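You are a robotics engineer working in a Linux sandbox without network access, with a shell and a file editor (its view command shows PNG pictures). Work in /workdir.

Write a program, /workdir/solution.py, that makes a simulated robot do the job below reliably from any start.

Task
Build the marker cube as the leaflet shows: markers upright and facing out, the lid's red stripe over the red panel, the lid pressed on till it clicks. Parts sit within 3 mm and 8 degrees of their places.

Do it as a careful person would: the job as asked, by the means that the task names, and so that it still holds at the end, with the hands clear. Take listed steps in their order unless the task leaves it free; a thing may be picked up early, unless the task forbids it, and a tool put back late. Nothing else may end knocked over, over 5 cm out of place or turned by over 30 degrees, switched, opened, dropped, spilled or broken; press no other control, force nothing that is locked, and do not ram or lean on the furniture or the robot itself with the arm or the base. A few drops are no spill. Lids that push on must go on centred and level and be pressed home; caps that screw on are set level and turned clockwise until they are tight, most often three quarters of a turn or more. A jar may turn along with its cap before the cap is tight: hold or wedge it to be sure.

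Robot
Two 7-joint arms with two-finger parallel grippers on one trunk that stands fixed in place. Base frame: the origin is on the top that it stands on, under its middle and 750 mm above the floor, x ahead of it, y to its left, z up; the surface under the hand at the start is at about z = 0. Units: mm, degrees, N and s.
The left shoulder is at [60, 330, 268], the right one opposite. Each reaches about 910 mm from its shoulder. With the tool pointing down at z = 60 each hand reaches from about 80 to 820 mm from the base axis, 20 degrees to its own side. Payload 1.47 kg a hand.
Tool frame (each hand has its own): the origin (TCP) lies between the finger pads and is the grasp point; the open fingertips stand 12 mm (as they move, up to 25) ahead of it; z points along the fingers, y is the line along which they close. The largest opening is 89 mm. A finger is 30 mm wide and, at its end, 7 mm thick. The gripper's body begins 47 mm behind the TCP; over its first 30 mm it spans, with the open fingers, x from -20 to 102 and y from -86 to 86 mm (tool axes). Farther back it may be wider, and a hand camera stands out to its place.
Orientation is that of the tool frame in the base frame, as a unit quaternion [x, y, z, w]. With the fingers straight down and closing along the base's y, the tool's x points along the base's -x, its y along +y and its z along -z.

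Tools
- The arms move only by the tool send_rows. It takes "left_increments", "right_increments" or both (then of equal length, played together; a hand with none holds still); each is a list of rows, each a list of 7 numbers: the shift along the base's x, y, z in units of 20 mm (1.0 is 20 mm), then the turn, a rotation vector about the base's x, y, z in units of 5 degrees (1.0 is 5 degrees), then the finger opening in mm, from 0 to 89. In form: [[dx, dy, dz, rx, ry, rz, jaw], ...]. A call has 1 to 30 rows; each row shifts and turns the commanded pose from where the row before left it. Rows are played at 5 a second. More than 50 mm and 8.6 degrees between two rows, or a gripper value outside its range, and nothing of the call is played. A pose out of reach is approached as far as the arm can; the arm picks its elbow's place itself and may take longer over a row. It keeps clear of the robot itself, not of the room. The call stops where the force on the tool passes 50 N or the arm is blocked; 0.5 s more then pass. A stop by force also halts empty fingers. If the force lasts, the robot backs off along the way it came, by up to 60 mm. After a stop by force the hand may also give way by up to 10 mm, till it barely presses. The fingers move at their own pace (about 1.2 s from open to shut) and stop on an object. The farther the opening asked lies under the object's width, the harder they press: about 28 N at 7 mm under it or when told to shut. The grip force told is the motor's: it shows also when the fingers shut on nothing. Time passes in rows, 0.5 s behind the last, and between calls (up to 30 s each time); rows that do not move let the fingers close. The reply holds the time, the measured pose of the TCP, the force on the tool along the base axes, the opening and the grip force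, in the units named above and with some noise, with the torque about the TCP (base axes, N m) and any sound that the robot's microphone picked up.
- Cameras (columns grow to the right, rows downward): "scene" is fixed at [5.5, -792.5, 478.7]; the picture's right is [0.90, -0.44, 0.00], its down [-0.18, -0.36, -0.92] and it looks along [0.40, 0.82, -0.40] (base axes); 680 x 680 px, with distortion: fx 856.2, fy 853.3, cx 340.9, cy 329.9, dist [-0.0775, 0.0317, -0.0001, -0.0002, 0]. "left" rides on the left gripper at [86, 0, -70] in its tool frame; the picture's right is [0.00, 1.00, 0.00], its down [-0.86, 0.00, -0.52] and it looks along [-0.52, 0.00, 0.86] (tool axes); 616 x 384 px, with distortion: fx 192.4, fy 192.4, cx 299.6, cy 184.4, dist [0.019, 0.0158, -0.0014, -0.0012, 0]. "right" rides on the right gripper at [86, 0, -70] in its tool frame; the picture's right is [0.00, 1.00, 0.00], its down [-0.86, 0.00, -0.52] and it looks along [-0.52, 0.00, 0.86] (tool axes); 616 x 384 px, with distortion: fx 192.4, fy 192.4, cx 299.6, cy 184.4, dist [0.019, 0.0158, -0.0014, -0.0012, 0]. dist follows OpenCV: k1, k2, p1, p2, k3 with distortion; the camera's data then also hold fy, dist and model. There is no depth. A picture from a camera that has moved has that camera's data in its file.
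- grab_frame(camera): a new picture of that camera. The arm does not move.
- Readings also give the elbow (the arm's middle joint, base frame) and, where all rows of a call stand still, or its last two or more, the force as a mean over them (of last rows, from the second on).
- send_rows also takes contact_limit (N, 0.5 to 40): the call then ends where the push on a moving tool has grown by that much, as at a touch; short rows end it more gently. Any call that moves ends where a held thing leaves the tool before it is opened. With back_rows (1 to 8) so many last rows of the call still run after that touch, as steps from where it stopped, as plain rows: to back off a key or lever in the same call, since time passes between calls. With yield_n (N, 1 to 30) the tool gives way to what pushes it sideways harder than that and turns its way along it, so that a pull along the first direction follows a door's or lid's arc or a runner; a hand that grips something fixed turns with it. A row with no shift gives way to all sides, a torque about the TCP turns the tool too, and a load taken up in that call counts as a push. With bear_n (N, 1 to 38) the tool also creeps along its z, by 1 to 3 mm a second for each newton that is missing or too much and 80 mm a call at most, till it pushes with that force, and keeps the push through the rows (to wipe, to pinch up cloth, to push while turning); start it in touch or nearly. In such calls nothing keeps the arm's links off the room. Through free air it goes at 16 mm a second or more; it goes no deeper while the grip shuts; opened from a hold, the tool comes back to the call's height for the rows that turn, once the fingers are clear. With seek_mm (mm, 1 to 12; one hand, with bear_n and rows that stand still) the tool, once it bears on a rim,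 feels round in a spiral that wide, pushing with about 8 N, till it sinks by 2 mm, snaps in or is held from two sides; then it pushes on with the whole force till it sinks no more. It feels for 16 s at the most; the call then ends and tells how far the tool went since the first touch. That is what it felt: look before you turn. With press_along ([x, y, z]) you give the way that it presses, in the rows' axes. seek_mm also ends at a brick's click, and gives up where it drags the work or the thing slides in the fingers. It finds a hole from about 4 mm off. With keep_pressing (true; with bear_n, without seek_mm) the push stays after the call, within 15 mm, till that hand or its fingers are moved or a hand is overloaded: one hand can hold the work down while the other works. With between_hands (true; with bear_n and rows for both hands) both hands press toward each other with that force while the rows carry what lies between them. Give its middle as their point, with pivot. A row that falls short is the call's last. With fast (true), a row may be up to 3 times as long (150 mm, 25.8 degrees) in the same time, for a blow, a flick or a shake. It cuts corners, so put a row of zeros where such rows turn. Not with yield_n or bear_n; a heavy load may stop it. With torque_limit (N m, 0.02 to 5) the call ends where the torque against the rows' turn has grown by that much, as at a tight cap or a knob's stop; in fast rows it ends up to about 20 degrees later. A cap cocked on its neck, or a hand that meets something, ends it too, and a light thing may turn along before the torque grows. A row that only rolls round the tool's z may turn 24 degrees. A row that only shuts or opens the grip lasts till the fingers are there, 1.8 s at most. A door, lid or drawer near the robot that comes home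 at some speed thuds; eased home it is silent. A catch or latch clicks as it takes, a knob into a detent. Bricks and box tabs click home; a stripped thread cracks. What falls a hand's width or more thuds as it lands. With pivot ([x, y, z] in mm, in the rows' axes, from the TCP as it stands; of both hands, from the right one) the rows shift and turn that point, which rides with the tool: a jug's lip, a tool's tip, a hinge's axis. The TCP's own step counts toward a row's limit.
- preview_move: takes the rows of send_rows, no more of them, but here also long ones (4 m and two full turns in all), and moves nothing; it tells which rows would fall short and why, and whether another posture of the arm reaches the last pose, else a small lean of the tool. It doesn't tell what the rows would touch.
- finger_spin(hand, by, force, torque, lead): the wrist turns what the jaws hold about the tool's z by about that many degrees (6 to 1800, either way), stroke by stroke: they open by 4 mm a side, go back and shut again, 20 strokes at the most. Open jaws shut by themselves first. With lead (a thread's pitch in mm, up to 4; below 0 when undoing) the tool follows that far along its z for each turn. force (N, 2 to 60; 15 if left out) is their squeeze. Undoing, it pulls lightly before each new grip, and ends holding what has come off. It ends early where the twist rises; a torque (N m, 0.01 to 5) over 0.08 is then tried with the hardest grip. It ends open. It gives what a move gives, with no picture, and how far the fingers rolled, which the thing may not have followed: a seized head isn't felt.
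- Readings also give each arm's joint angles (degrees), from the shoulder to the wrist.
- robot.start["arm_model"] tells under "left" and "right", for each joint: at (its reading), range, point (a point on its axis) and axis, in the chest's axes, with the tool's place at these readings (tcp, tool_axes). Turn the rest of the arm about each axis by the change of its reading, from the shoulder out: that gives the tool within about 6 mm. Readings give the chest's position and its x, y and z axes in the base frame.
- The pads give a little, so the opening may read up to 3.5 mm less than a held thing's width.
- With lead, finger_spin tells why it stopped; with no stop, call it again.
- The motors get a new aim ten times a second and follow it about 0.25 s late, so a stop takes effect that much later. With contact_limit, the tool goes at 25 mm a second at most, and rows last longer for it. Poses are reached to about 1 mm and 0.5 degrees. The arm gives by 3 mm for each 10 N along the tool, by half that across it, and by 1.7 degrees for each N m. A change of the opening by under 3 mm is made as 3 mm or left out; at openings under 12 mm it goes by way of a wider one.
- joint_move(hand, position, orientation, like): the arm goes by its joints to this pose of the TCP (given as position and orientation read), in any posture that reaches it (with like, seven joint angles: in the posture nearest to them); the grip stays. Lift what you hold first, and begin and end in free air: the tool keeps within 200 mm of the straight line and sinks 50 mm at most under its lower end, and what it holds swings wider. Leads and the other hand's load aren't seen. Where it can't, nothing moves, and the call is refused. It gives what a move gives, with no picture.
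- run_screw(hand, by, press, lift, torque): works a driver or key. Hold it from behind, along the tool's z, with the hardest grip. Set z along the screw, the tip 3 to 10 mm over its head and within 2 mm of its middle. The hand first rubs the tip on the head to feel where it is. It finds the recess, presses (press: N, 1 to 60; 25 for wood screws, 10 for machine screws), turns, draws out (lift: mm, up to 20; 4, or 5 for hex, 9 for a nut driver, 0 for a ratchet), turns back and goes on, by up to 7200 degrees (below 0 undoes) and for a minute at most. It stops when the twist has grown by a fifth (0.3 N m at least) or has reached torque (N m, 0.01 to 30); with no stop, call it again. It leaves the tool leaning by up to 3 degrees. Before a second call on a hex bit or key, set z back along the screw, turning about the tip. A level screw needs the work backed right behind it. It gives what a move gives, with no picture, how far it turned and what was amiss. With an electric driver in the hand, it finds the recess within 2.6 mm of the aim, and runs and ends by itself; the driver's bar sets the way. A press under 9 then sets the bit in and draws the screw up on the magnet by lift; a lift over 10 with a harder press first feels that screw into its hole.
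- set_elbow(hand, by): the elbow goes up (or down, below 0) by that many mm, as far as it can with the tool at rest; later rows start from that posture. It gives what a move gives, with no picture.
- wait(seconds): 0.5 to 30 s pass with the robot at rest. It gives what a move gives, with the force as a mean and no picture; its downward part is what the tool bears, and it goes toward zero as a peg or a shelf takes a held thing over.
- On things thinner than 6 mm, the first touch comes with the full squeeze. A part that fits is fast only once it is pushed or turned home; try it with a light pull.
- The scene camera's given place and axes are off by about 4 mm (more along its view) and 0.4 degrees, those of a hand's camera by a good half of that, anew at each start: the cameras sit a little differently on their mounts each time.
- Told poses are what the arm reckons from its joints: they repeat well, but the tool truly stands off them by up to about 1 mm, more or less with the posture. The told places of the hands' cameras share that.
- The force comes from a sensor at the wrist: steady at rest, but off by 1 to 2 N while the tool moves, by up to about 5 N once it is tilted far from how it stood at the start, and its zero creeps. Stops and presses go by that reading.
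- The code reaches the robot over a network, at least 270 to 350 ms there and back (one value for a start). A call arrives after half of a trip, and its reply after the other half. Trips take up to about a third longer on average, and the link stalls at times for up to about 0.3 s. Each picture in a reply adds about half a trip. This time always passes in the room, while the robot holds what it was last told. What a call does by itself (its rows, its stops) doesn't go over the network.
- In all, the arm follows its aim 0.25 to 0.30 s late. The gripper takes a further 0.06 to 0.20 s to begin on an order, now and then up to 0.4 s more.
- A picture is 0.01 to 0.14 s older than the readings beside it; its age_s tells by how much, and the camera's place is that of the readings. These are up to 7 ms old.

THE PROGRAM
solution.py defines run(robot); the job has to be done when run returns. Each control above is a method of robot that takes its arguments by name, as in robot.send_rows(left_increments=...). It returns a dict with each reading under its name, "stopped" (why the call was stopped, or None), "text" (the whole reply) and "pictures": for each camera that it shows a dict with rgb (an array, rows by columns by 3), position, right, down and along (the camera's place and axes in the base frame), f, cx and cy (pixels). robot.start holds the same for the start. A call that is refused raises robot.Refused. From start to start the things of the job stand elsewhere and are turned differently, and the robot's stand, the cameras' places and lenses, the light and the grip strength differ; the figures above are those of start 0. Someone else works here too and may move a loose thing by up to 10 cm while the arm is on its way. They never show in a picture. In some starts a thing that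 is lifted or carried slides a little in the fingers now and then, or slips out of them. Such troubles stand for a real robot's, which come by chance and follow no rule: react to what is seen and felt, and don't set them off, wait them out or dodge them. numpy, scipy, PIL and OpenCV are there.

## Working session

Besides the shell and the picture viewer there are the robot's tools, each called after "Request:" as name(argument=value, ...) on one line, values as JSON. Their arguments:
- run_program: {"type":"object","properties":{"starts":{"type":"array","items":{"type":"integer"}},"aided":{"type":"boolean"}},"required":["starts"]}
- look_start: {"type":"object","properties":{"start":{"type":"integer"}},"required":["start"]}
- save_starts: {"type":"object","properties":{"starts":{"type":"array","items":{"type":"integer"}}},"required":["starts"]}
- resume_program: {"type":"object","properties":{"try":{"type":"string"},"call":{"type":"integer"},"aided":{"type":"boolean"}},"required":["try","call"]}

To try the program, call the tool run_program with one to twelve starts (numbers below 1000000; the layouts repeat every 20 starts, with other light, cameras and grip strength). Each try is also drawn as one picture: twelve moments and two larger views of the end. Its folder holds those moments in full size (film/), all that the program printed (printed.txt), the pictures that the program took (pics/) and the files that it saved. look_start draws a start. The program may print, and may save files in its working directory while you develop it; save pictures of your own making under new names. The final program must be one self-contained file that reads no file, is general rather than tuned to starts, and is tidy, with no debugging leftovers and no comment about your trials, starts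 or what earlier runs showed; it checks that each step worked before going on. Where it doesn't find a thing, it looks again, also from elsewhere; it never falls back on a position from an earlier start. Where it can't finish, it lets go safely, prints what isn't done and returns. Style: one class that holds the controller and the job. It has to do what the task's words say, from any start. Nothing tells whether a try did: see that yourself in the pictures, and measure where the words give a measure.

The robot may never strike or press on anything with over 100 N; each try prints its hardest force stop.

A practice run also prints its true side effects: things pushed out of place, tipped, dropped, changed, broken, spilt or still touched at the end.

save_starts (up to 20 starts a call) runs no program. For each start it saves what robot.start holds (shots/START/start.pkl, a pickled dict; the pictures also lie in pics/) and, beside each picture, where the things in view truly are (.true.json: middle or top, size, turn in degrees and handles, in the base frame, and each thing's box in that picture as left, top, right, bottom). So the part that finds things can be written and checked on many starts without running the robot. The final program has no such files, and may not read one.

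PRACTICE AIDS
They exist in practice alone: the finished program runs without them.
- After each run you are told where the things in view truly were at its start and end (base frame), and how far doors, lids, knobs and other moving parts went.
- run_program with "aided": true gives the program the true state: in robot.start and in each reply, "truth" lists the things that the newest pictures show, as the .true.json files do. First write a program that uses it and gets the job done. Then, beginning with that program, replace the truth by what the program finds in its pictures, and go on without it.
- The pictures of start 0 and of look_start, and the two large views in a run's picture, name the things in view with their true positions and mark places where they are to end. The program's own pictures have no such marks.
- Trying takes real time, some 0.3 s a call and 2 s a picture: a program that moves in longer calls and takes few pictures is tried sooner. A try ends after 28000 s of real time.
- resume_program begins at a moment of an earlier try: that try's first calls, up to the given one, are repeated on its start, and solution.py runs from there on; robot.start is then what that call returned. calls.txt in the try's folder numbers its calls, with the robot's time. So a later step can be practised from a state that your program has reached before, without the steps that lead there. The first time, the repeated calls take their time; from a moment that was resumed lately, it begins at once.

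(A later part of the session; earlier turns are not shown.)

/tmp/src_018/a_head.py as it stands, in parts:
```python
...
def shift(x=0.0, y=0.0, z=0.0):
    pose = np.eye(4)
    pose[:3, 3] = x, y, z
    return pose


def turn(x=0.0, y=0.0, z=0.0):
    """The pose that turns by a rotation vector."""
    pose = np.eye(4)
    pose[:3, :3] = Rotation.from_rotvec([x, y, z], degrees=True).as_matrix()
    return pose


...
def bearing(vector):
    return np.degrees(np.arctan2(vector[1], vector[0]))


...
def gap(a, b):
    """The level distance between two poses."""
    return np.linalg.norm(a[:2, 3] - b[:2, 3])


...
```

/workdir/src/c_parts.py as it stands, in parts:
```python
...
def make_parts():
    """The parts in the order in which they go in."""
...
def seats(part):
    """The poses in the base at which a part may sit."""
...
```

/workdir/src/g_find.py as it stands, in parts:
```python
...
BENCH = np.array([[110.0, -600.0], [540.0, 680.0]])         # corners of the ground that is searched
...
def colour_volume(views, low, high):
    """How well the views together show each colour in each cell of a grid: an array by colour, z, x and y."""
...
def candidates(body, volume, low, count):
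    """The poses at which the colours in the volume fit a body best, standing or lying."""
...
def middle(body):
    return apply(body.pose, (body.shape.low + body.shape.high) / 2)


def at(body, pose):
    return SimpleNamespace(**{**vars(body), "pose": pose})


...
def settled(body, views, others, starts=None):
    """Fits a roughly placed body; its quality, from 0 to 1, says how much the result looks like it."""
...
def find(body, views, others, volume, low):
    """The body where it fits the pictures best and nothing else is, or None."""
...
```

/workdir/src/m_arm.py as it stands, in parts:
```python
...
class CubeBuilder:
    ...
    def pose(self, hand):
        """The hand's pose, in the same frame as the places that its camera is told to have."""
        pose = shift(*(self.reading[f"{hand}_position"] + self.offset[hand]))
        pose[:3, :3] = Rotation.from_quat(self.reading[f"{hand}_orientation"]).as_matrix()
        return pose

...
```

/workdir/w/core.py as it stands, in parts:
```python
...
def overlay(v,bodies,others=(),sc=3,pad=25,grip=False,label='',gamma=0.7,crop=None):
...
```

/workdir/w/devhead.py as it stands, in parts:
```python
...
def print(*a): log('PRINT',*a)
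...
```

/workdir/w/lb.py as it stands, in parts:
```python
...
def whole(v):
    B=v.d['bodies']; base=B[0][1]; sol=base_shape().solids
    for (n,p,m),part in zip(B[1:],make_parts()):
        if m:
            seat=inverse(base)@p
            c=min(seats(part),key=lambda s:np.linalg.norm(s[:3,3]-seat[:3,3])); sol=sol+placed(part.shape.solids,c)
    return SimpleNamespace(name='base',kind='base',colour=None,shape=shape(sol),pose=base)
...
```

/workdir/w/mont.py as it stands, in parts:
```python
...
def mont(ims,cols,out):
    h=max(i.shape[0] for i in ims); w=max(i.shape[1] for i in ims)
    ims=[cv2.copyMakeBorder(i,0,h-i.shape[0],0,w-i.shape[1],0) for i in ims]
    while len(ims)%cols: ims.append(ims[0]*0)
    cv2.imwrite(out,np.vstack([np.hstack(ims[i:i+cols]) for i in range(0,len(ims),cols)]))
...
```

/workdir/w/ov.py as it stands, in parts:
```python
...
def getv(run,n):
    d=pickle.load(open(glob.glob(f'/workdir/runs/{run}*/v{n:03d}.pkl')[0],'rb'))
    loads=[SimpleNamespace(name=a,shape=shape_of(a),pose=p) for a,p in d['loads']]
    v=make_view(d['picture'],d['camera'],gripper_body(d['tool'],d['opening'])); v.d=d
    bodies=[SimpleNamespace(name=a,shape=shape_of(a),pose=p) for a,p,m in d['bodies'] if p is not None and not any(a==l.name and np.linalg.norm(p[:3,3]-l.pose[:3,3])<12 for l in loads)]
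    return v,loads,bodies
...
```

```bash
cd /workdir; cat src/d_rays.py src/e_see.py src/f_grip.py
```

```text
# ---------------------------------------------------------------- cameras and rays

def project(view, points, camera=None):
    """The pixels at which a view sees points; those behind or far beside it go far outside."""
    local = apply(inverse(view.camera if camera is None else camera), points)
    depth = np.maximum(local[..., 2], 1e-3)
    x, y = np.clip(local[..., 0] / depth, -3, 3), np.clip(local[..., 1] / depth, -3, 3)
    k1, k2, p1, p2, k3 = view.dist
    r2 = x * x + y * y
    gain = 1 + r2 * (k1 + r2 * (k2 + r2 * k3))
    pixels = np.stack([x * gain + 2 * p1 * x * y + p2 * (r2 + 2 * x * x),
                       y * gain + 2 * p2 * x * y + p1 * (r2 + 2 * y * y)], -1) * view.focal + view.centre
    pixels[(local[..., 2] < 5) | (r2 > 5)] = -1000
    return pixels


def in_picture(view, pixels, margin):
    size = np.array(view.rgb.shape[1::-1])
    return np.all((pixels >= margin) & (pixels <= size - 1 - margin), axis=-1)


def sample(image, pixels):
    """The image's values at an array of pixels, interpolated; zero outside."""
    flat = pixels.reshape(-1, 2).astype(np.float32)
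    padded = np.resize(flat, (len(flat) // 256 + 1, 256, 2))
    values = cv2.remap(image, padded, None, cv2.INTER_LINEAR)
    return values.reshape(-1, *image.shape[2:])[:len(flat)].reshape(pixels.shape[:-1] + image.shape[2:])


def slab_span(origin, rays, low, high):
    first, second = (low - origin) / rays, (high - origin) / rays
    return np.minimum(first, second).max(-1), np.maximum(first, second).min(-1)


def circle_span(origin, rays, radius):
    a = rays[:, 0] ** 2 + rays[:, 1] ** 2
    b = rays[:, :2] @ origin[:2]
    square = b * b - a * (origin[:2] @ origin[:2] - radius ** 2)
    root = np.sqrt(np.maximum(square, 0))
    return np.where(square > 0, (-b - root) / a, np.inf), (-b + root) / a


def first_hit(solid, origin, rays):
    """How far each ray goes till it meets a solid."""
    origin = origin - solid.centre
    if solid.bore is None:
        near, far = slab_span(origin, rays, -solid.half, solid.half)
    else:
        near, far = slab_span(origin[2:], rays[:, 2:], -solid.half[2], solid.half[2])
        enter, leave = circle_span(origin, rays, solid.half[0])
        near, far = np.maximum(near, enter), np.minimum(far, leave)
        if solid.bore:
            enter, leave = circle_span(origin, rays, solid.bore)
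            near = np.where((enter < near) & (near < leave), leave, near)
    return np.where((near < far) & (near > 0), near, np.inf)


def cast(bodies, origin, rays):
    """For each ray: the distance, the colour and the index of the body that it meets first."""
    distance, colour, owner = np.full(len(rays), np.inf), np.full(len(rays), GROUND), np.full(len(rays), -1)
    for index, body in enumerate(bodies):
        start = apply(inverse(body.pose), origin)
        local = rays @ body.pose[:3, :3] + 1e-12
        near, far = slab_span(start, local, body.shape.low, body.shape.high)
        chosen = np.flatnonzero((near < far) & (far > 0))
        for solid in body.shape.solids if len(chosen) else ():
            hit = first_hit(solid, start, local[chosen])
            closer = hit < distance[chosen]
            won = chosen[closer]
            distance[won], colour[won], owner[won] = hit[closer], solid.colour, index
    return distance, colour, owner


def pixel_rays(view, pixels):
    matrix = np.array([[view.focal[0], 0, view.centre[0]], [0, view.focal[1], view.centre[1]], [0, 0, 1]])
    flat = cv2.undistortPoints(pixels.reshape(-1, 1, 2).astype(float), matrix, view.dist).reshape(-1, 2)
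    return unit(np.c_[flat, np.ones(len(flat))]) @ view.camera[:3, :3].T


def told_camera(picture):
    pose = shift(*picture["position"])
    pose[:3, :3] = Rotation.from_matrix(np.array([picture[axis] for axis in ("right", "down", "along")]).T).as_matrix()
    return pose


# ---------------------------------------------------------------- colours

def ramp(values, low, high):
    return np.clip((values - low) / (high - low), 0, 1)


def table_colour(view):
    """The colour of the bare table, which is the brightest large thing below the camera."""
    rows, columns = np.mgrid[2:int(view.centre[1]) + 20:4, 2:view.rgb.shape[1]:4]
    rays = pixel_rays(view, np.stack([columns, rows], -1))
    colours = view.rgb[rows, columns].reshape(-1, 3)
    ground = view.camera[:3, 3] - rays * (view.camera[2, 3] / np.minimum(rays[:, 2], -1e-3))[:, None]
    below = (abs(ground[:, 0] - 300) < 220) & (abs(ground[:, 1]) < 700)
    plain = colours.min(1) > 0.65 * colours.max(1)
    colours = colours[below & plain] if (below & plain).sum() > 200 else colours
    brightness = colours.mean(1)
    return np.median(colours[brightness > 0.8 * np.percentile(brightness, 95)], axis=0)


def colour_maps(view):
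    """For each pixel, how well it matches each colour, from 0 to 1."""
    red, green, blue = np.moveaxis(cv2.GaussianBlur(view.rgb, (0, 0), 0.6) / table_colour(view), -1, 0)
    top = np.maximum(np.maximum(red, green), blue)
    scale = top + 0.08
    maps = np.zeros(top.shape + (8,), np.float32)
    maps[..., RED] = ramp((red - np.maximum(green, blue)) / scale, 0.18, 0.42)
    maps[..., GREEN] = ramp((green - np.maximum(red, blue)) / scale, 0.05, 0.2)
    maps[..., BLUE] = ramp((blue - np.maximum(red, green)) / scale, 0.15, 0.31)
    maps[..., YELLOW] = ramp((np.minimum(red, green) - blue) / scale, 0.1, 0.32)
    plain = 1 - maps.max(-1)
    maps[..., DARK] = plain * ramp(-top, -0.62, -0.15)
    maps[..., LIGHT] = plain * ramp(top, 0.35, 0.9)
    return maps


def colours_at(view, pixels):
    return np.concatenate([sample(half, pixels) for half in view.maps], axis=-1)


def make_view(picture, camera, gripper, loads=()):
    view = SimpleNamespace(rgb=picture["rgb"].astype(np.float32), camera=camera, gripper=gripper, loads=loads,
                           focal=np.array([picture["f"], picture.get("fy", picture["f"])]),
                           centre=np.array([picture["cx"], picture["cy"]]),
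                           dist=np.array(picture.get("dist", np.zeros(5)), float))
    maps = colour_maps(view)
    view.maps = [np.ascontiguousarray(maps[..., :4]), np.ascontiguousarray(maps[..., 4:])]
    rows, columns = np.mgrid[2:maps.shape[0]:4, 2:maps.shape[1]:4]
    owner = cast([gripper, *loads], camera[:3, 3], pixel_rays(view, np.stack([columns, rows], -1)))[2]
    view.hidden = cv2.resize((owner >= 0).reshape(rows.shape).astype(np.float32), maps.shape[1::-1])
    return view


# ---------------------------------------------------------------- fitting shapes to pictures

def side_lines(body, origin):
    """Points on the lines where the sight from origin grazes the body's cylinders."""
    rows = [np.empty((0, 6))]
    for solid in body.shape.solids:
        offset = (apply(inverse(body.pose), origin) - solid.centre)[:2]
        if solid.bore is None or solid.half[2] < 4 or np.linalg.norm(offset) <= solid.half[0]:
            continue
        spread = np.degrees(np.arccos(solid.half[0] / np.linalg.norm(offset)))
        for sign, height in product((-1, 1), spaced(solid.half[2], body.shape.spacing)):
            point = solid.centre + solid.half[0] * heading(bearing(offset) + sign * spread) + height * UP
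            rows.append([[*point, *UP]])
    return np.vstack(rows)


def outline(view, body, others):
    """The body's edges that part two colours in this view."""
    origin = view.camera[:3, 3]
    edges = np.vstack([body.shape.edges, side_lines(body, origin)])
    edges = edges[in_picture(view, project(view, apply(body.pose, edges[:, :3])), 5)]
    points = apply(body.pose, edges[:, :3])
    rays, reach = unit(points - origin), np.linalg.norm(points - origin, axis=1)
    across = np.cross(rays, edges[:, 3:] @ body.pose[:3, :3].T)
    length, across = np.linalg.norm(across, axis=1), unit(across)
    offsets = np.array([-0.05, 0.05, -1.3, 1.3]) / view.focal[0]
    probes = unit(rays + offsets[:, None, None] * across).reshape(-1, 3)
    bodies = [body, view.gripper, *view.loads, *others]
    distance, colour, owner = (found.reshape(4, -1) for found in cast(bodies, origin, probes))
    keep = (((owner[:2] == 0) & (abs(distance[:2] - reach) < 1.5)).any(0) & (distance[:2].min(0) > reach - 1.5)
            & (colour[0] != colour[1]) & (colour[:2] == colour[2:]).all(0) & (colour != UNSURE).all(0)
            & (colour[0] + colour[1] != LIGHT + GROUND) & (length > 0.25))
    points, across = points[keep], across[keep]
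    pixels = project(view, points)
    along = unit(project(view, points + 0.1 * edges[keep, 3:] @ body.pose[:3, :3].T) - pixels)
    normals = along[:, ::-1] * [1, -1]
    normals *= np.sign(np.sum(normals * (project(view, points + 0.1 * across) - pixels), axis=1))[:, None]
    return SimpleNamespace(view=view, local=edges[keep, :3], normals=normals, before=colour[0, keep],
                           after=colour[1, keep])


def match_edges(edges, pixels, reach):
    """Looks across each expected edge for its change of colour; sets target and weight."""
    steps = np.arange(-reach - 2, reach + 2.01, 0.5)
    each, along = np.arange(len(pixels)), edges.normals[:, ::-1] * [1, -1]
    line = pixels[:, None] + steps[:, None] * edges.normals[:, None]
    strips = line + np.array([-1, 0, 1])[:, None, None, None] * along[:, None]
    colours = colours_at(edges.view, strips).mean(0)
    colours[..., LIGHT] *= 0.5
    level = colours[each, :, edges.after] - colours[each, :, edges.before]
    change = (level[:, 4:] - level[:, :-4])[:, 2:-2]
    best = np.argmax(change * (1 - 0.3 * (steps[4:-4] / reach) ** 2), axis=1)
    strength, best = change[each, best], best + 4
    rgb = sample(edges.view.rgb, strips).mean(0)
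    profile = np.einsum("nsc,nc->ns", rgb, rgb[each, best + 3] - rgb[each, best - 3])
    slope = np.zeros_like(profile)
    slope[:, 1:-1] = profile[:, 2:] - profile[:, :-2]
    best += np.argmax(slope[each[:, None], best[:, None] + np.arange(-2, 3)], axis=1) - 2
    left, middle, right = (slope[each, best + step] for step in (-1, 0, 1))
    peak = np.clip((right - left) / (2 * np.maximum(2 * middle - left - right, 1e-6)), -1, 1)
    edges.target = pixels + (steps[best] + 0.5 * peak)[:, None] * edges.normals
    edges.weight = ramp(strength, 0.08, 0.3) * in_picture(edges.view, edges.target, 3)


def edge_errors(edges, pose, camera=None):
    pixels = project(edges.view, apply(pose, edges.local), camera)
    return np.sum((pixels - edges.target) * edges.normals, axis=1)


def robust_solve(errors, weights, values, spreads, tolerance):
    """Gauss-Newton with outliers cut off; spreads say how far each value may be from zero."""
    free = np.flatnonzero(spreads)
    for _ in range(4):
        current = errors(values)
        slopes = np.stack([(errors(values + 0.01 * np.eye(len(values))[k]) - current) / 0.01 for k in free], 1)
        trust = weights / (1 + (current / tolerance) ** 2) ** 2
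        prior = 1 / spreads[free] ** 2
        values = values.copy()
        values[free] -= np.linalg.solve(slopes.T * trust @ slopes + np.diag(prior),
                                        slopes.T * trust @ current + prior * values[free])
    return values


def fit(body, views, others, spreads, reaches=(5, 3, 2, 1.5), frame=None):
    """Moves a body till its outline lies on the pictures' edges.

    spreads say how freely it may shift along and turn about the axes of frame.
    Returns the moved body, with the share of its outline that was found as its score.
    """
    frame = shift(*body.pose[:3, 3]) if frame is None else frame
    values, spreads = np.zeros(6), np.array(spreads, float)

    def pose_at(step):
        return frame @ nudged(np.eye(4), step) @ inverse(frame) @ body.pose

    def errors(step):
        return np.concatenate([edge_errors(edges, pose_at(step)) for edges in found])

    moved = SimpleNamespace(**vars(body))
    moved.score, moved.seen = 0.0, 0
    for reach in reaches:
        found = [edges for edges in (outline(view, moved, others) for view in views) if len(edges.local)]
        moved.seen = sum(len(edges.local) for edges in found)
        if moved.seen < 10:
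            moved.score = 0.0
            break
        for edges in found:
            match_edges(edges, project(edges.view, apply(moved.pose, edges.local)), reach)
        weights = np.concatenate([edges.weight for edges in found])
        values = robust_solve(errors, weights, values, spreads, 0.6 * reach)
        moved.pose = pose_at(values)
        moved.score = float(np.mean((weights > 0.2) & (abs(errors(values)) < 1.3)))
    return moved


def height_evidence(body, view, others):
    """How well the picture shows those edges of a body that would shift if it were higher or lower."""
    edges = outline(view, body, others)
    if not len(edges.local):
        return 0.0
    points = apply(body.pose, edges.local)
    pixels = project(view, points)
    telling = np.sum((project(view, points - UP) - pixels) * edges.normals, axis=1) ** 2
    match_edges(edges, pixels, 1)
    return np.sum(telling * edges.weight / (1 + edge_errors(edges, body.pose) ** 2)) / (telling.sum() + 0.3)


def fit_camera(body, views, others):
    """The correction of the camera's place that makes views of a level body agree, and the body's pose.

    Each view may also be shifted a little, since the arm stands off its told pose.
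    """
    told = [view.camera for view in views]
    spreads = np.array([2, 2, 2, 0.25, 0.25, 0.25, 10, 10, 0, 0, 0, 10, *[0.4] * 3 * len(views)])
    values = np.zeros(len(spreads))

    def cameras(step):
        return [shift(*off) @ camera @ nudged(np.eye(4), step[:6]) for camera, off in zip(told, step[12:].reshape(-1, 3))]

    def errors(step):
        pose = nudged(body.pose, step[6:12])
        return np.concatenate([edge_errors(edges, pose, camera) for edges, camera in zip(found, cameras(step))])

    for reach in (6, 4, 3, 2, 1.5):
        moved = SimpleNamespace(shape=body.shape, pose=nudged(body.pose, values[6:12]))
        found = [outline(SimpleNamespace(**{**vars(view), "camera": camera}), moved, others)
                 for view, camera in zip(views, cameras(values))]
        for edges in found:
            match_edges(edges, project(edges.view, apply(moved.pose, edges.local)), reach)
        weights = np.concatenate([edges.weight for edges in found])
        values = robust_solve(errors, 0.2 * weights, values, spreads, 0.6 * reach)
    score = np.mean((weights > 0.2) & (abs(errors(values)) < 1))
    return nudged(np.eye(4), values[:6]), nudged(body.pose, values[6:12]), score

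# ---------------------------------------------------------------- the gripper

CAMERA_MOUNT = shift(85.8, 0, -70.7) @ turn(y=-31.1) @ turn(z=90)


def finger_reach(opening):
    """How far the fingertips stand ahead of the TCP; the fingers swing on links 55 mm long."""
    return np.sqrt(55 ** 2 - (opening / 2 - 8.2) ** 2) - 30


def gripper_body(pose, opening):
    """The parts of the gripper that hide things from its camera, a little oversize."""
    tip, inner = finger_reach(opening), opening / 2 - 1
    solids = [box(UNSURE, (0, 0, -90), (76, 110, 86))]
    for side in (-1, 1):
        solids += [box(UNSURE, (0, side * (inner + 5), tip - 24), (34, 10, 52)),
                   box(UNSURE, (0, side * (inner + 8), tip - 39), (34, 16, 40)),
                   box(UNSURE, (0, side * (inner + 17), tip - 55), (38, 30, 40))]
    return SimpleNamespace(shape=shape(solids), pose=pose)
```

```bash
cd /workdir; ls w; cat w/drop.py w/full.py w/devhead.py w/ed.py w/sum.py w/S.sh w/f3.py w/lb.py
```

```text
S.sh
__pycache__
a.png
build.py
c1.py
c2.py
c3.py
c4.py
c5.py
cmap.py
core.py
cstat.py
devhead.py
dims.py
drop.py
e1.py
e2.py
e3.py
e4.py
ed.py
exlib.py
f1.py
f2.py
f3.py
full.py
lb.py
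le.py
lv.py
mont.py
ov.py
p1.py
rect.py
scenes0.png
scenes1.png
scenes2.png
scenes3.png
sl.sh
sum.py
t1.py
tl.py
truth.py
vw.py
x1.py
x2.py
x3.py
x4.py
x5.py
x6.py
x7.py
x8.py
DROP_P=dict(weight=.7,post=.3,panel=.3,lid=.5)
ATTEMPTS=6
class Dropper(CubeBuilder):
    def __init__(s,r):
        super().__init__(r); s.rng=np.random.default_rng(int(abs(r.start['pictures']['left']['rgb'].astype(np.int64).sum()))); s.count=None; s.done=set()
    def close_on(s,hand,part,grip):
        load=super().close_on(hand,part,grip)
        if id(part) not in s.done:
            s.done.add(id(part)); s.count=None
            if s.rng.random()<DROP_P[part.kind]: s.count=int(s.rng.integers(3,42))
        return load
    def play(s,hand,rows,**o):
        if hand in s.loads and s.count is not None and not o and any(any(r[:6]) for r in rows):
            if s.count<len(rows):
                k=s.count; s.count=None; j=s.jaw[hand]; w=min(89,s.opening(hand)+14)
                rows=[list(r) for r in rows[:k+3]]; rows+=[[0]*6+[j] for _ in range(k+3-len(rows))]
                for r in rows[k:]: r[6]=w
                s.reading=s.robot.send_rows(**{f'{hand}_increments':rows[:30]})
                log('DROP',s.loads[hand].part.name,s.pose(hand)[:3,3].round(),s.reading.get('heard'))
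                rows=[[0]*6+[j]]
            else: s.count-=len(rows)
        return super().play(hand,rows,**o)
    def mount(s,part):
        try: super().mount(part)
        except RuntimeError as e:
            log('TROUBLE GAVE UP',e); part.lost=True
            for h in list(s.loads):
                with suppress(RuntimeError): s.set_down(h)
def run(robot):
    Dropper(Counting(robot)).build()
def run(robot):
    CubeBuilder(Counting(robot)).build()
import pickle as _pk, time as _time
np.set_printoptions(precision=2,suppress=True,linewidth=200)
_print=print
def print(*a): log('PRINT',*a)
_LOG=[None,0]; _TRUTH=[None]
def log(*a):
    if _LOG[0] is None: _LOG[0]=open('log.txt','a')
    _print(*[round(x,2) if isinstance(x,float) else x for x in a],file=_LOG[0],flush=True)
def P(p):
    if p is None: return None
    return '(%.2f %.2f %.2f y%.1f t%.1f)'%(*p[:3,3],bearing(p[:,0]),tilt(p))
def log_move(s,hand,opt):
    r=s.reading; e=step_between(getattr(s,'goal',s.pose(hand)),s.pose(hand))
    log('  mv%d %s t%.0f'%(s.robot.n if hasattr(s.robot,'n') else 0,hand[0],r['time']),np.array(r[hand+'_position']),'y%.0f'%tool_yaw(s.pose(hand)),'e',e.round(1),'F',np.array(r[hand+'_ft_force']),'o',r[hand+'_opening'],r[hand+'_grasp_force'],'J',np.round(r[hand+'_joint angles']).astype(int).tolist(),opt or '',r['stopped'] or '',*[(k,v) for k,v in r.items() if 'sound' in k or 'heard' in k])
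def log_view(s,hand,view,picture):
    _LOG[1]+=1
    _pk.dump(dict(truth=_TRUTH[0],picture=picture,camera=view.camera,tool=view.gripper.pose,opening=s.opening(hand),hand=hand,loads=[(l.name,l.pose) for l in view.loads],
        bodies=[(b.name,b.pose,getattr(b,'mounted',0)) for b in [s.base,*s.parts]]),open('v%03d.pkl'%_LOG[1],'wb'))
    log('  view',_LOG[1],hand)
class Counting:
    def __init__(s,r): s.r=r; s.n=0; s.start=r.start; s.Refused=r.Refused
    def __getattr__(s,k):
        f=getattr(s.r,k)
        def g(**kw):
            s.n+=1; r=f(**kw)
            if k=='grab_frame': _TRUTH[0]=r.get('truth')
            if k!='grab_frame': open('texts.txt','a').write('--%d %s\n%s\n'%(s.n,k,'\n'.join(l for l in r['text'].split('\n') if not l.startswith(('left_','right_','chest','time')))))
            return r
        return g
def edit(p,*pairs):
    p='/workdir/src/'+p; s=open(p).read()
    for a,b in pairs:
        if isinstance(a,tuple):
            i=s.index(a[0]); j=s.index(a[1],i) if a[1] else len(s); s=s[:i]+b+s[j:]
        else:
            assert a in s,(p,a); s=s.replace(a,b)
    open(p,'w').write(s)
import sys,glob,re
for d in sorted(glob.glob(f'/workdir/runs/{sys.argv[1]}*')):
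    try: L=open(d+'/log.txt').read().split('\n')
    except FileNotFoundError: print(d,'no log'); continue
    o=[]; view=0; call=0; ins=0; seek=''; pr=''
    for l in L:
        if l.startswith('  view'): view=int(l.split()[1])
        m=re.match(r'  mv(\d+)',l)
        if m: call=int(m.group(1))
        if l.startswith('TROUBLE'): o.append((' ' if o and 'DROP' in o[-1] else '\n   ')+'c%d v%d %s'%(call,view,l[8:].replace('it slipped out of the fingers','SLIP')))
        if l.startswith('DROP'): o.append('\n  '+l)
        if l.startswith('spot') and view>21 and 'None' not in l: o.append(' >'+re.sub(r'\.\d+','',l[l.index("'")+1:l.rindex("'")])+l[l.rindex(','):-1])
        if l.startswith('INSERT'): ins+=1
        if l.startswith('SEEK'): seek+='s'
        if l.startswith('PRINT'): pr=l[6:130]
        if l.startswith('check'):
            q=re.search(r'whole (\S+) .* part (\S+) (\S+) (\S+)',l).groups()
            o.append(' %s%s%s%s'%(l[6:8],'#%d'%ins if ins>1 else '',seek,'(q%s/%s/%s/%s)'%q if float(q[0])<.6 or float(q[1])<.65 or (float(q[2])<.6 and int(q[3])>20) else '')); ins=0; seek=''
        if l.startswith('spot') and 'None' in l: o.append(' [%s]'%l)
        if l.startswith('calibrate') and float(l.split()[-1])<.93: o.append(' [cal %s]'%l.split()[-1])
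    print(d.split('/')[-1],'c%d v%d'%(call,view),''.join(o),'=>',pr)
awk "/view $2 /{f=1} f{print} /view $3 /{exit}" /workdir/runs/$1/log.txt | grep -v 'elbow\|PRINT' | bash /workdir/w/sl.sh | sed 's/ J \[[^]]*\]//' | awk '/^ mv/{if($0~/stopped|TOUCH|heard|bear/){print p;print};p=$0;next} /^ view/{next} {print}' | uniq | cut -c1-170
# replay a local search: python f3.py run name v1 v2 ...   (name with _ for space)
from ov import *
from lb import whole
import time
def replay(run,name,ids,verbose=True):
    V=[getv(run,n)[0] for n in ids]; v=V[0]; B=v.d['bodies']; parts=make_parts()
    k=next(i for i,(n,p,m) in enumerate(B[1:]) if not m and n==name)
    part=parts[k]; part.pose=B[k+1][1]
    others=[whole(v)]+[at(q,p) for i,(q,(n,p,m)) in enumerate(zip(parts,B[1:])) if not m and i!=k and p is not None]
    place=middle(part); low,high=np.clip([place[:2]-180,place[:2]+180],*BENCH) if len(ids)<5 else BENCH
    t=time.time(); f=find(part,V,others,colour_volume(V,low,high),low)
    print(run,name,f and (middle(f).round(1),round(tilt(f.pose)),round(f.quality,2)),'T%.0f'%(time.time()-t),[(t['centre'],t['yaw'],t['tilt']) for w in V[:1] for t in w.d['truth'] if name.split()[0] in t['name'] and name.split()[-1] in t['name'] and 'centre' in t])
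    return V,f,others
if __name__=='__main__':
    V,f,others=replay(sys.argv[1],sys.argv[2].replace('_',' '),list(map(int,sys.argv[3:])))
    if f: mont([overlay(v,[f],others,sc=3,pad=40) for v in V[:6]],3,'/tmp/a.png')
# overlay whole base (with mounted parts) + load: python lb.py run cols scale ids
from ov import *
def whole(v):
    B=v.d['bodies']; base=B[0][1]; sol=base_shape().solids
    for (n,p,m),part in zip(B[1:],make_parts()):
        if m:
            seat=inverse(base)@p
            c=min(seats(part),key=lambda s:np.linalg.norm(s[:3,3]-seat[:3,3])); sol=sol+placed(part.shape.solids,c)
    return SimpleNamespace(name='base',kind='base',colour=None,shape=shape(sol),pose=base)
if __name__=='__main__':
    ims=[]
    for n in sys.argv[4:]:
        v,loads,bodies=getv(sys.argv[1],int(n)); ims.append(overlay(v,[whole(v)]+loads,(),sc=float(sys.argv[3]),label=n,pad=8))
    mont(ims,int(sys.argv[2]),'/tmp/a.png')
```

```bash
cd /workdir; cat w/core.py w/ov.py w/p1.py w/sl.sh; python w/sum.py 018; python w/sum.py 019 | cut -c1-260
```

```text
import glob
for _f in sorted(glob.glob('/workdir/src/[a-h]_*.py')): exec(compile(open(_f).read(),_f,'exec'))
import sys
from vw import load, show, mont
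from truth import things
def cam_of(p):
    T=np.eye(4); T[:3,:3]=Rotation.from_matrix(np.array([p['right'],p['down'],p['along']]).T).as_matrix(); T[:3,3]=p['position']; return T
def rawview(p): return SimpleNamespace(rgb=p['rgb'].astype(np.float32),camera=cam_of(p),focal=np.array([p['f'],p['fy']]),centre=np.array([p['cx'],p['cy']]),dist=np.array(p['dist']))
_T={}
def truth_bodies(s):
    out=[]
    T=list(things(s%20))
    if s%20==0: T.append(dict(name='steel weight',centre=[157,207,28],yaw=0,tilt=0))
    if s%20==3: T.append(dict(name='blue marker panel',centre=[210,-208,45],yaw=-90,tilt=0))
    for t in T:
        n=t['name']
        if 'yaw' not in t: continue
        P=shift(*t['centre'])@turn(z=t['yaw'])
        if n not in _T:
            if n=='cube base': _T[n]=base_shape()
            elif 'weight' in n: _T[n]=weight_shape(YELLOW if 'brass' in n else DARK)
            elif 'post' in n: _T[n]=post_shape()
            elif 'panel' in n: _T[n]=panel_shape(dict(red=RED,green=GREEN,blue=BLUE,yellow=YELLOW)[n.split()[0]])
            elif n=='cube lid': _T[n]=lid_shape()
            else: continue
        sh=_T[n]
        if t['tilt']==90: P=P@turn(x=90)
        out.append(SimpleNamespace(name=n,shape=sh,pose=P@shift(z=-sh.high[2]/2),tilt=t['tilt']))
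    return out
import pickle
def mount_of(start,h):
    T=np.eye(4); T[:3,:3]=Rotation.from_quat(start[h+'_orientation']).as_matrix(); T[:3,3]=start[h+'_position']
    return inverse(T)@cam_of(start['pictures'][h])
def mkview(p,mount,opening=89,corr=np.eye(4)):
    c=cam_of(p); v=make_view(p,c@corr,gripper_body(c@inverse(mount),opening)); v.told=c; return v
def overlay(v,bodies,others=(),sc=3,pad=25,grip=False,label='',gamma=0.7,crop=None):
    im=(255*(v.rgb[:,:,::-1]/255.)**gamma).astype(np.uint8)
    if grip:
        yy,xx=np.mgrid[:384,:616]; d,c,o=cast([v.gripper],v.camera[:3,3],pixel_rays(v,np.stack([xx,yy],-1)))
        im[(o==0).reshape(384,616),2]=150
    im=cv2.resize(im,None,fx=sc,fy=sc,interpolation=cv2.INTER_CUBIC); allp=[]
    for b in bodies:
        e=outline(v,b,[o for o in list(bodies)+list(others) if o is not b])
        if not len(e.local): continue
        px=project(v,apply(b.pose,e.local)); match_edges(e,px,1.5); er=edge_errors(e,b.pose); allp.append(px)
        for p,w,r in zip(px,e.weight,er): cv2.circle(im,tuple(((p+.5)*sc-.5).round().astype(int).tolist()),1,(0,255,0) if w>.2 and abs(r)<1 else (255,0,255),-1)
    if crop is not None: lo,hi=np.array(crop[:2]),np.array(crop[2:])
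    elif allp and not grip: a=np.vstack(allp); lo=np.maximum(a.min(0)-pad,0); hi=a.max(0)+pad
    else: lo,hi=np.array([0,0]),np.array([616,384])
    im=im[int(lo[1]*sc):int(hi[1]*sc),int(lo[0]*sc):int(hi[0]*sc)][::-1,::-1].copy()
    cv2.putText(im,label,(3,14),0,0.5,(0,255,255),1); return im
np.set_printoptions(precision=2,suppress=True,linewidth=200)
# overlay of logged views: python ov.py run cols scale crop ids  (loads + bodies)
from core import *
SH={}
def shape_of(n):
    if not SH:
        SH['base']=base_shape()
        for p in make_parts(): SH[p.name]=p.shape
    return SH[n]
def getv(run,n):
    d=pickle.load(open(glob.glob(f'/workdir/runs/{run}*/v{n:03d}.pkl')[0],'rb'))
    loads=[SimpleNamespace(name=a,shape=shape_of(a),pose=p) for a,p in d['loads']]
    v=make_view(d['picture'],d['camera'],gripper_body(d['tool'],d['opening'])); v.d=d
    bodies=[SimpleNamespace(name=a,shape=shape_of(a),pose=p) for a,p,m in d['bodies'] if p is not None and not any(a==l.name and np.linalg.norm(p[:3,3]-l.pose[:3,3])<12 for l in loads)]
    return v,loads,bodies
if __name__=='__main__':
    run,cols,sc=sys.argv[1],int(sys.argv[2]),float(sys.argv[3]); crop=None if sys.argv[4]=='-' else tuple(map(int,sys.argv[4].split(',')))
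    ims=[]
    for n in sys.argv[5:]:
        v,loads,bodies=getv(run,int(n)); ims.append(overlay(v,loads or bodies,bodies if loads else (),sc=sc,crop=crop,label=n))
    mont(ims,cols,'/tmp/a.png')
import sys; sys.path.insert(0,'/workdir/w')
exec(open('/workdir/solution.py').read())
from core import truth_bodies
log=lambda *a: out.append(a)
for lay in map(int,sys.argv[1:]):
    s=CubeBuilder(SimpleNamespace(start={})); B=truth_bodies(lay); s.base.pose=[b for b in B if b.name=='cube base'][0].pose
    for p in s.parts:
        for b in B:
            if b.name.replace(' marker','').replace('cube ','')==p.name: p.pose=b.pose; B.remove(b); break
    s.back=max(b.pose[0,3] for b in s.bodies())+25; o='L%d '%lay
    for p in s.parts:
        out=[]
        taken=[q.seat for q in s.parts if q.mounted]; p.seat=next(x for x in seats(p) if not any(np.allclose(x,t) for t in taken))
        if p.pose is not None:
            h,g=s.choose_grip(p); c=out[0][1][0]
            o+=' |%s %.1f%s%d%s'%(p.name[:2],c[0],c[1],c[2],'p%s'%c[3] if c[3] else '')
        p.mounted=True; s.base.shape=shape(s.base.shape.solids+placed(p.shape.solids,p.seat))
    _print(o)
#!/bin/bash
# short log
sed -E "s/ F \[[^]]*\]//; s/  +/ /g; s/; the comm.*//; s/\{'contact_limit': ([0-9.]+)\}/c\1/; s/stopped in row [0-9]+ \([a-z ]*\): the force on the tool changed by as much as was asked/TOUCH/; s/, /,/g" "$@"
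018_start220 c438 v84  br brs st co(q0.84/0.56/0.97/123) co co#4 co ye gr bl#3 re(q0.52/0.95/0.0/0)
   c420 v81 lid it does not go in li#8 => The marker cube is built.
018_start223 c478 v90 
   c123 v25 brass weight SLIP br(q0.86/0.12/0.0/4) >(365 57 10 y101 t90), 0.94 br br st co co co co ye gr bl re li => The marker cube is built.
018_start224 c455 v84  br br
   c141 v30 steel weight the right arm fell short
   c144 v30 steel weight the right arm fell short
   c149 v30 steel weight the right arm fell short
   c153 v30 steel weight the right arm fell short st co co(q0.87/0.51/1.0/146) co co ye gr bl re li#4 => The marker cube is built.
018_start227 c425 v85  br
   c121 v27 brass weight SLIP >(252 251 7 y0 t0), 0.66 br st co co(q0.86/0.55/0.96/141) co#2 co ye gr bl re li#2(q0.58/0.71/1.0/267) => The marker cube is built.
018_start228 c428 v85  br br sts co co#2(q0.86/0.46/0.94/143)
   c234 v47 corner post it is not seen in its seat co(q0.81/0.61/0.97/86) co co ye gr bl re li#3 => The marker cube is built.
018_start229 c211 v50  br
   c119 v27 brass weight SLIP >(285 168 0 y-4 t0), 0.54
   c138 v32 brass weight it is not where it was >(286 168 0 y-1 t0), 0.52
   c154 v36 brass weight it is not where it was >(286 168 0 y-0 t0), 0.55
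   c169 v40 brass weight it is not where it was >(286 167 7 y2 t0), 0.48
   c187 v45 brass weight it is not where it was >(286 168 0 y1 t0), 0.6
   c206 v50 brass weight it is not where it was => Stopped: the brass weight could not be put in. Not in place: brass weight, steel weight, corner post, corner post, corner po
018_start232 c395 v82  br br st co co co co ye gr bl re li#2 => The marker cube is built.
018_start233 c495 v97 
   c89 v22 brass weight SLIP >(441 369 0 y-6 t0), 0.72 br br
   c163 v37 steel weight SLIP >(221 202 10 y4 t90), 0.84
   c201 v42 steel weight SLIP >(138 77 10 y109 t90), 0.84 sts co co(q0.87/0.53/0.99/144) co co ye gr#2 bl re li => The marker cube is built.
019_start240 c1197 v260 
  DROP brass weight [296. 244. 172.] None c99 v22 brass weight SLIP >(286 266 18 y70 t90), 0.68
   c116 v26 brass weight the left arm was stopped
   c124 v27 brass weight it is not where it was >(282 253 18 y72 t90), 0.67
   c145 v31 brass weight the left arm was stopped
   c158 v33 brass weight the fingers met something on their way to it
   c169 v35 brass weight the fingers met something on their way to it
   c170 v35 GAVE UP the brass weight could not be put in
  DROP brass weight [320.  36. 172.] thud c194 v38 brass weight SLIP br(q0.74/0.14/0.0/0) >(413 -79 10 y-144 t90), 0.86 br
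  DROP steel weight [261.  27. 173.] thud c276 v51 steel weight SLIP st(q0.78/0.11/0.45/22) >(218 -18 10 y-30 t90), 0.82
   c307 v57 steel weight it can't be made out in the other hand
   c323 v58 steel weight it can't be made out in the other hand
   c338 v59 steel weight it can't be made out in the other hand
   c354 v60 steel weight it can't be made out in the other hand
   c370 v61 steel weight it can't be made out in the other hand
   c373 v61 GAVE UP the steel weight could not be put in
   c386 v62 corner post it is not where it was >(295 211 11 y-13 t19), 0.94 co
   c424 v71 corner post it is not where it was >(272 349 17 y26 t90), 0.76
   c448 v75 corner post the right arm was stopped
   c458 v77 corner post it is not where it was >(272 350 17 y26 t90), 0.7
   c476 v82 corner post it is not where it was >(271 348 17 y14 t90), 0.87
  DROP corner post [276. 246. 169.] thud c501 v87 corner post SLIP >(273 344 17 y10 t90), 0.88 co
   c560 v98 corner post it is not where it was >(330 242 17 y179 t90), 0.79 co#2
   c632 v109 corner post it is not where it was >(324 380 8 y-9 t0), 0.91 co
  DROP yellow panel [293. -47. 198.] thud c686 v119 yellow panel SLIP ye(q0.6/0.52/0.24/290) >(290 -65 -0 y39 t0), 0.89 ye gr bl
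  DROP red panel [270. 107. 199.] None c789 v139 red panel SLIP re(q0.24/0.31/0.12/279) [spot red panel None] [spot red panel None]
   c829 v150 red panel the red panel is nowhere to be seen [spot base None] [spot base None]
   c866 v161 red panel the base is nowhere to be seen [spot base None] [spot base None]
   c902 v172 red panel the base is nowhere to be seen [spot base None] [spot base None]
   c938 v183 red panel the base is nowhere to be seen [spot base None] [spot base None]
   c976 v194 red panel the base is nowhere to be seen
   c976 v194 GAVE UP the red panel could not be put in [spot base None] [spot base None]
   c1012 v205 lid the base is nowhere to be seen [spot base None] [spot base None]
   c1050 v216 lid the base is nowhere to be seen [spot base None] [spot base None]
   c1085 v227 lid the base is nowhere to be seen [spot base None] [spot base None]
   c1121 v238 lid the base is nowhere to be seen [spot base None] [spot base None]
   c1157 v249 lid the base is nowhere to be seen [spot base None] [spot base None]
   c1194 v260 lid the base is nowhere to be seen
   c1194 v260 GAVE UP the lid could not be put in => The marker cube is built.
019_start241 c450 v92  br
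   c112 v27 brass weight it is not where it was >(270 308 7 y-6 t0), 0.95 br
  DROP steel weight [255.  37. 180.] thud c163 v37 steel weight SLIP >(216 191 18 y18 t90), 0.88 st co co co co ye gr bl re li => The marker cube is built.
019_start242 c576 v113 
   c98 v24 brass weight SLIP br
  DROP brass weight [326. 284.  80.] None c130 v29 brass weight SLIP >(326 284 7 y-3 t0), 0.94 br st co co co
  DROP corner post [375. 311. 205.] None c275 v59 corner post SLIP >(393 342 17 y138 t95), 0.89
   c299 v64 corner post SLIP >(276 227 17 y35 t90), 0.86 co ye gr bl
  DROP red panel [ 406. -118.  199.] None c448 v91 red panel SLIP re(q0.56/0.28/0.15/280) >(374 -117 3 y-167 t82), 0.9
   c465 v95 red panel the right arm was stopped
   c484 v97 red panel SLIP re(q0.66/0.22/0.04/122) >(387 -108 1 y177 t82), 0.87 re lis => The marker cube is built.
019_start245 c467 v89  br
  DROP brass weight [340. 432. 179.] None c122 v27 brass weight SLIP >(354 442 18 y124 t90), 0.85 br st co co co co ye gr bl re li => The marker cube is built.
019_start246 c840 v185  br
   c109 v27 brass weight it is not where it was >(305 331 7 y-0 t0), 0.79 br st co co co#2 co ye gr
  DROP blue panel [227. -44. 201.] thud c327 v72 blue panel SLIP >(243 -17 1 y-17 t90), 0.9
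   c351 v77 blue panel the fingers met something on their way to it
   c360 v79 blue panel the fingers met something on their way to it
   c369 v81 blue panel the fingers met something on their way to it
   c378 v83 blue panel the fingers met something on their way to it
   c439 v89 blue panel it does not go in
   c440 v89 GAVE UP the blue panel could not be put in
   c448 v89 red panel SLIP
  DROP red panel [355. 181. 191.] None c480 v93 red panel it does not go in
   c484 v93 red panel SLIP re#7(q0.44/0.39/0.24/244) >(321 122 14 y-147 t2), 0.52 >(343 136 20 y-149 t4), 0.38
   c541 v106 red panel the fingers met something on their way to it
   c544 v107 red panel it is not where it was re(q0.46/0.32/0.1/143) [spot red panel None] [spot red panel None]
   c581 v118 red panel the red panel is nowhere to be seen
   c581 v118 GAVE UP the red panel could not be put in
   c599 v121 lid the base is not where it was [spot base None] [spot base None]
   c637 v132 lid the base is nowhere to be seen [spot base None]
   c666 v140 lid SLIP >(318 158 0 y123 t0), 0.43 >(318 157 0 y123 t0), 0.48 >(261 384 8 y54 t0), 0.81
   c729 v158 lid the base is not where it was [spot base None]
   c763 v167 lid SLIP >(318 157 0 y124 t0), 0.49 >(318 157 0 y123 t0), 0.48 >(291 342 15 y61 t5), 0.8
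   c829 v185 lid the base is not where it was
   c831 v185 GAVE UP the lid could not be put in => The marker cube is built.
019_start247 c401 v85 
   c93 v22 brass weight it is not where it was >(283 300 7 y-4 t0), 0.85 br br st co co(q0.84/0.5/0.94/140) co co ye gr
  DROP blue panel [ 209. -302.   99.] None bl re lis => The marker cube is built.
019_start250 c610 v136  br br st
  DROP corner post [352. 248. 205.] thud c172 v37 corner post SLIP >(306 382 16 y58 t90), 0.84 co#2 co co co ye gr bl#2 re
  DROP lid [331. -26. 167.] None c420 v84 lid SLIP >(353 -91 5 y-82 t4), 0.81 lis(q0.27/0.63/0.37/259)
   c468 v92 lid it is not seen in its seat [spot base None] [spot base None]
   c503 v103 lid the base is nowhere to be seen [spot base None] [spot base None]
   c537 v114 lid the base is nowhere to be seen [spot base None] [spot base None]
   c573 v125 lid the base is nowhere to be seen [spot base None] [spot base None]
   c607 v136 lid the base is nowhere to be seen
   c607 v136 GAVE UP the lid could not be put in => The marker cube is built.
019_start251 c831 v178 
  DROP brass weight [351.  10. 179.] thud c96 v22 brass weight SLIP br(q0.75/0.21/0.38/16) >(352 14 19 y-1 t0), 0.87 br
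   c148 v32 brass weight SLIP >(280 404 7 y-2 t0), 0.9
  DROP brass weight [281. 404.  80.] None c171 v37 brass weight SLIP >(281 404 7 y-3 t0), 0.9 br
  DROP steel weight [313.  43. 179.] thud c221 v47 steel weight SLIP st(q0.8/0.15/0.65/17) >(425 171 11 y-100 t90), 0.75 st co co co
   c395 v76 corner post SLIP >(332 209 7 y40 t0), 0.96 co
  DROP yellow panel [ 275. -111.  198.] thud c450 v86 yellow panel SLIP >(152 -71 -0 y-41 t0), 0.95
   c466 v89 yellow panel the left arm was stopped ye
  DROP green panel [ 380. -273.  198.] thud c505 v96 green panel SLIP >(412 -357 -3 y-93 t22), 0.57 [spot green panel None]
   c541 v107 green panel the green panel is nowhere to be seen >(412 -357 -1 y-93 t25), 0.61 [spot green panel None]
   c574 v118 green panel the green panel is nowhere to be seen >(413 -356 -0 y-92 t27), 0.66
   c589 v123 green panel it is not where it was [spot green panel None] [spot green panel None]
   c626 v134 green panel the green panel is nowhere to be seen [spot green panel None] [spot green panel None]
   c660 v145 green panel the green panel is nowhere to be seen
   c660 v145 GAVE UP the green panel could not be put in bl
   c689 v151 red panel it is not where it was [spot red panel None] >(359 -357 8 y-90 t0), 0.4
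   c741 v164 red panel the fingers did not close on it properly re#3
   c779 v170 lid it is not where it was >(299 -200 7 y100 t0), 0.86 li => The marker cube is built.Traceback (most recent call last):
  File "/workdir/w/sum.py", line 12, in <module>
    if l.startswith('spot') and view>21 and 'None' not in l: o.append(' >'+re.sub(r'\.\d+','',l[l.index("'")+1:l.rindex("'")])+l[l.rindex(','):-1])
                                                                                                ~~~~~~~^^^^^
ValueError: substring not found
```

```bash
cd /workdir/w; cat > fb.py <<'E'
# replay a base search: python fb.py run v1 v2 v3 [lid]
from ov import *
from lb import whole
import time
def test(run,ids,lid=False,show=False):
    V=[getv(run,n)[0] for n in ids]; v=V[0]; B=v.d['bodies']; parts=make_parts()
    if lid: B[-1]=(B[-1][0],B[0][1]@seats(parts[-1])[0],True)
    base=whole(v)
    tr=[t for w in V for t in w.d['truth'] if t['name']=='cube base'][:1]
    others=[at(q,p) for i,(q,(n,p,m)) in enumerate(zip(parts,B[1:])) if not m and p is not None and gap(p,base.pose)>100]
    place=middle(base); low,high=np.clip([place[:2]-180,place[:2]+180],*BENCH)
    t=time.time(); vol=colour_volume(V,low,high)
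    C=candidates(base,vol,low,8)
    print(run,ids,'n mounted',sum(m for n,p,m in B),'believed',base.pose[:3,3].round(),round(bearing(base.pose[:,0])),'truth',[(t['centre'],t['yaw']) for t in tr])
    print('  cands',[(*c[:3,3].round().astype(int).tolist(),round(bearing(c[:,0]))) for c in C[:4]])
    f=find(base,V,others,vol,low)
    print('  found',f and (f.pose[:3,3].round(1),round(bearing(f.pose[:,0]),1),round(f.score,2),round(f.quality,2)),'T%.0f'%(time.time()-t))
    if tr:
        T=shift(*tr[0]['centre'][:2])@turn(z=tr[0]['yaw'])
        for vs in [[w] for w in V]+[V]:
            g=settled(at(base,T),vs,others); print('    from truth',g.pose[:3,3].round(1),round(g.score,2),round(g.quality/max(g.score,1e-6),2),g.seen)
    if show: mont([overlay(w,[f or g],others,sc=2,pad=30) for w in V],3,'/tmp/a.png')
if __name__=='__main__':
    if len(sys.argv)>1: test(sys.argv[1],list(map(int,sys.argv[2:5])),len(sys.argv)>5,True)
    else:
        test('019_start250',[93,94,95],True); test('019_start242',[92,93,94]); test('019_start240',[120,121,122]); test('019_start240',[140,141,142]); test('019_start246',[122,123,124]); test('019_start251',[48,49,50])
E
python fb.py
```

```text
019_start250 [93, 94, 95] n mounted 12 believed [364.  26.   0.] -83 truth [([355.0, 24.0, 51.0], -86.0)]
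  cands [(260, 10, 0, 96), (360, 18, 8, -96), (452, 34, 0, 96), (256, 34, 0, 88)]
  found (array([355.6,  23.7,   0. ]), np.float64(-85.6), 0.95, 0.75) T8
    from truth [355.9  23.4  -0.1] 0.97 0.85 359
    from truth [355.6  23.7   0. ] 0.95 0.79 399
    from truth [355.7  23.7   0.2] 0.96 0.76 506
    from truth [355.7  23.6   0.2] 0.96 0.8 1266
019_start242 [92, 93, 94] n mounted 10 believed [365. -50.   1.] 85 truth [([364.0, -50.0, 51.0], 86.0)]
  cands [(365, -50, 0, 88), (341, -50, 0, 80), (365, -26, 0, 88), (365, -74, 0, 88)]
  found (array([364.4, -49.9,   0.2]), np.float64(85.5), 0.87, 0.72) T14
    from truth [364.4 -49.9   0.2] 0.87 0.82 709
    from truth [365.  -49.5   0.9] 0.87 0.82 885
    from truth [364.7 -49.3   0. ] 0.92 0.8 596
    from truth [364.7 -49.6   0.2] 0.88 0.82 2191
019_start240 [120, 121, 122] n mounted 5 believed [295.  32.   0.] 144 truth [([295.0, 31.0, 51.0], 144.0)]
  cands [(295, 32, 0, 144), (319, 16, 0, 152), (271, 48, 0, 144), (351, 104, 0, -40)]
  found (array([295.1,  31.2,  -0. ]), np.float64(143.5), 0.96, 0.81) T2
    from truth [294.9  31.    0.1] 0.91 0.83 778
    from truth [295.1  31.2  -0. ] 0.96 0.85 770
    from truth [295.3  31.5  -0.2] 0.88 0.82 747
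    from truth [295.1  31.2  -0.1] 0.92 0.83 2295
019_start240 [140, 141, 142] n mounted 8 believed [294.  31.   0.] 144 truth [([295.0, 31.0, 51.0], 144.0)]
  cands [(294, 31, 0, 144), (254, -17, 0, 136), (238, 15, 8, 104), (294, -37, 8, 176)]
  found None T12
    from truth [294.   32.7   0.8] 0.77 0.52 1008
    from truth [294.4  32.3   0.4] 0.54 0.39 817
    from truth [294.6  32.6   0.9] 0.74 0.46 959
    from truth [294.4  32.4   0.5] 0.69 0.46 2782
019_start246 [122, 123, 124] n mounted 9 believed [317. 156.   0.] 124 truth [([318.0, 156.0, 51.0], 124.0)]
  cands [(317, 156, 0, 128), (393, 212, 0, -56), (309, 116, 8, -176), (265, 216, 8, 32)]
  found None T12
    from truth [318.8 157.8   0.4] 0.35 0.28 807
    from truth [318.6 158.    0.3] 0.33 0.34 778
    from truth [318.1 158.7   0.4] 0.43 0.23 855
    from truth [318.4 158.2   0.5] 0.38 0.28 2442
019_start251 [48, 49, 50] n mounted 2 believed [335. -39.  -0.] 92 truth [([336.0, -38.0, 51.0], 92.0)]
  cands [(335, -39, 0, 88), (335, -63, 0, 88), (335, -15, 0, 88), (307, -39, 0, 88)]
  found (array([335. , -38.8,  -0.1]), np.float64(92.4), 0.92, 0.82) T1
    from truth [335.  -38.6  -0. ] 0.96 0.91 509
    from truth [335.  -38.8  -0.1] 0.92 0.9 521
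    from truth [335.1 -39.1  -0.2] 0.96 0.9 463
    from truth [335.  -38.8  -0.1] 0.94 0.91 1491
```

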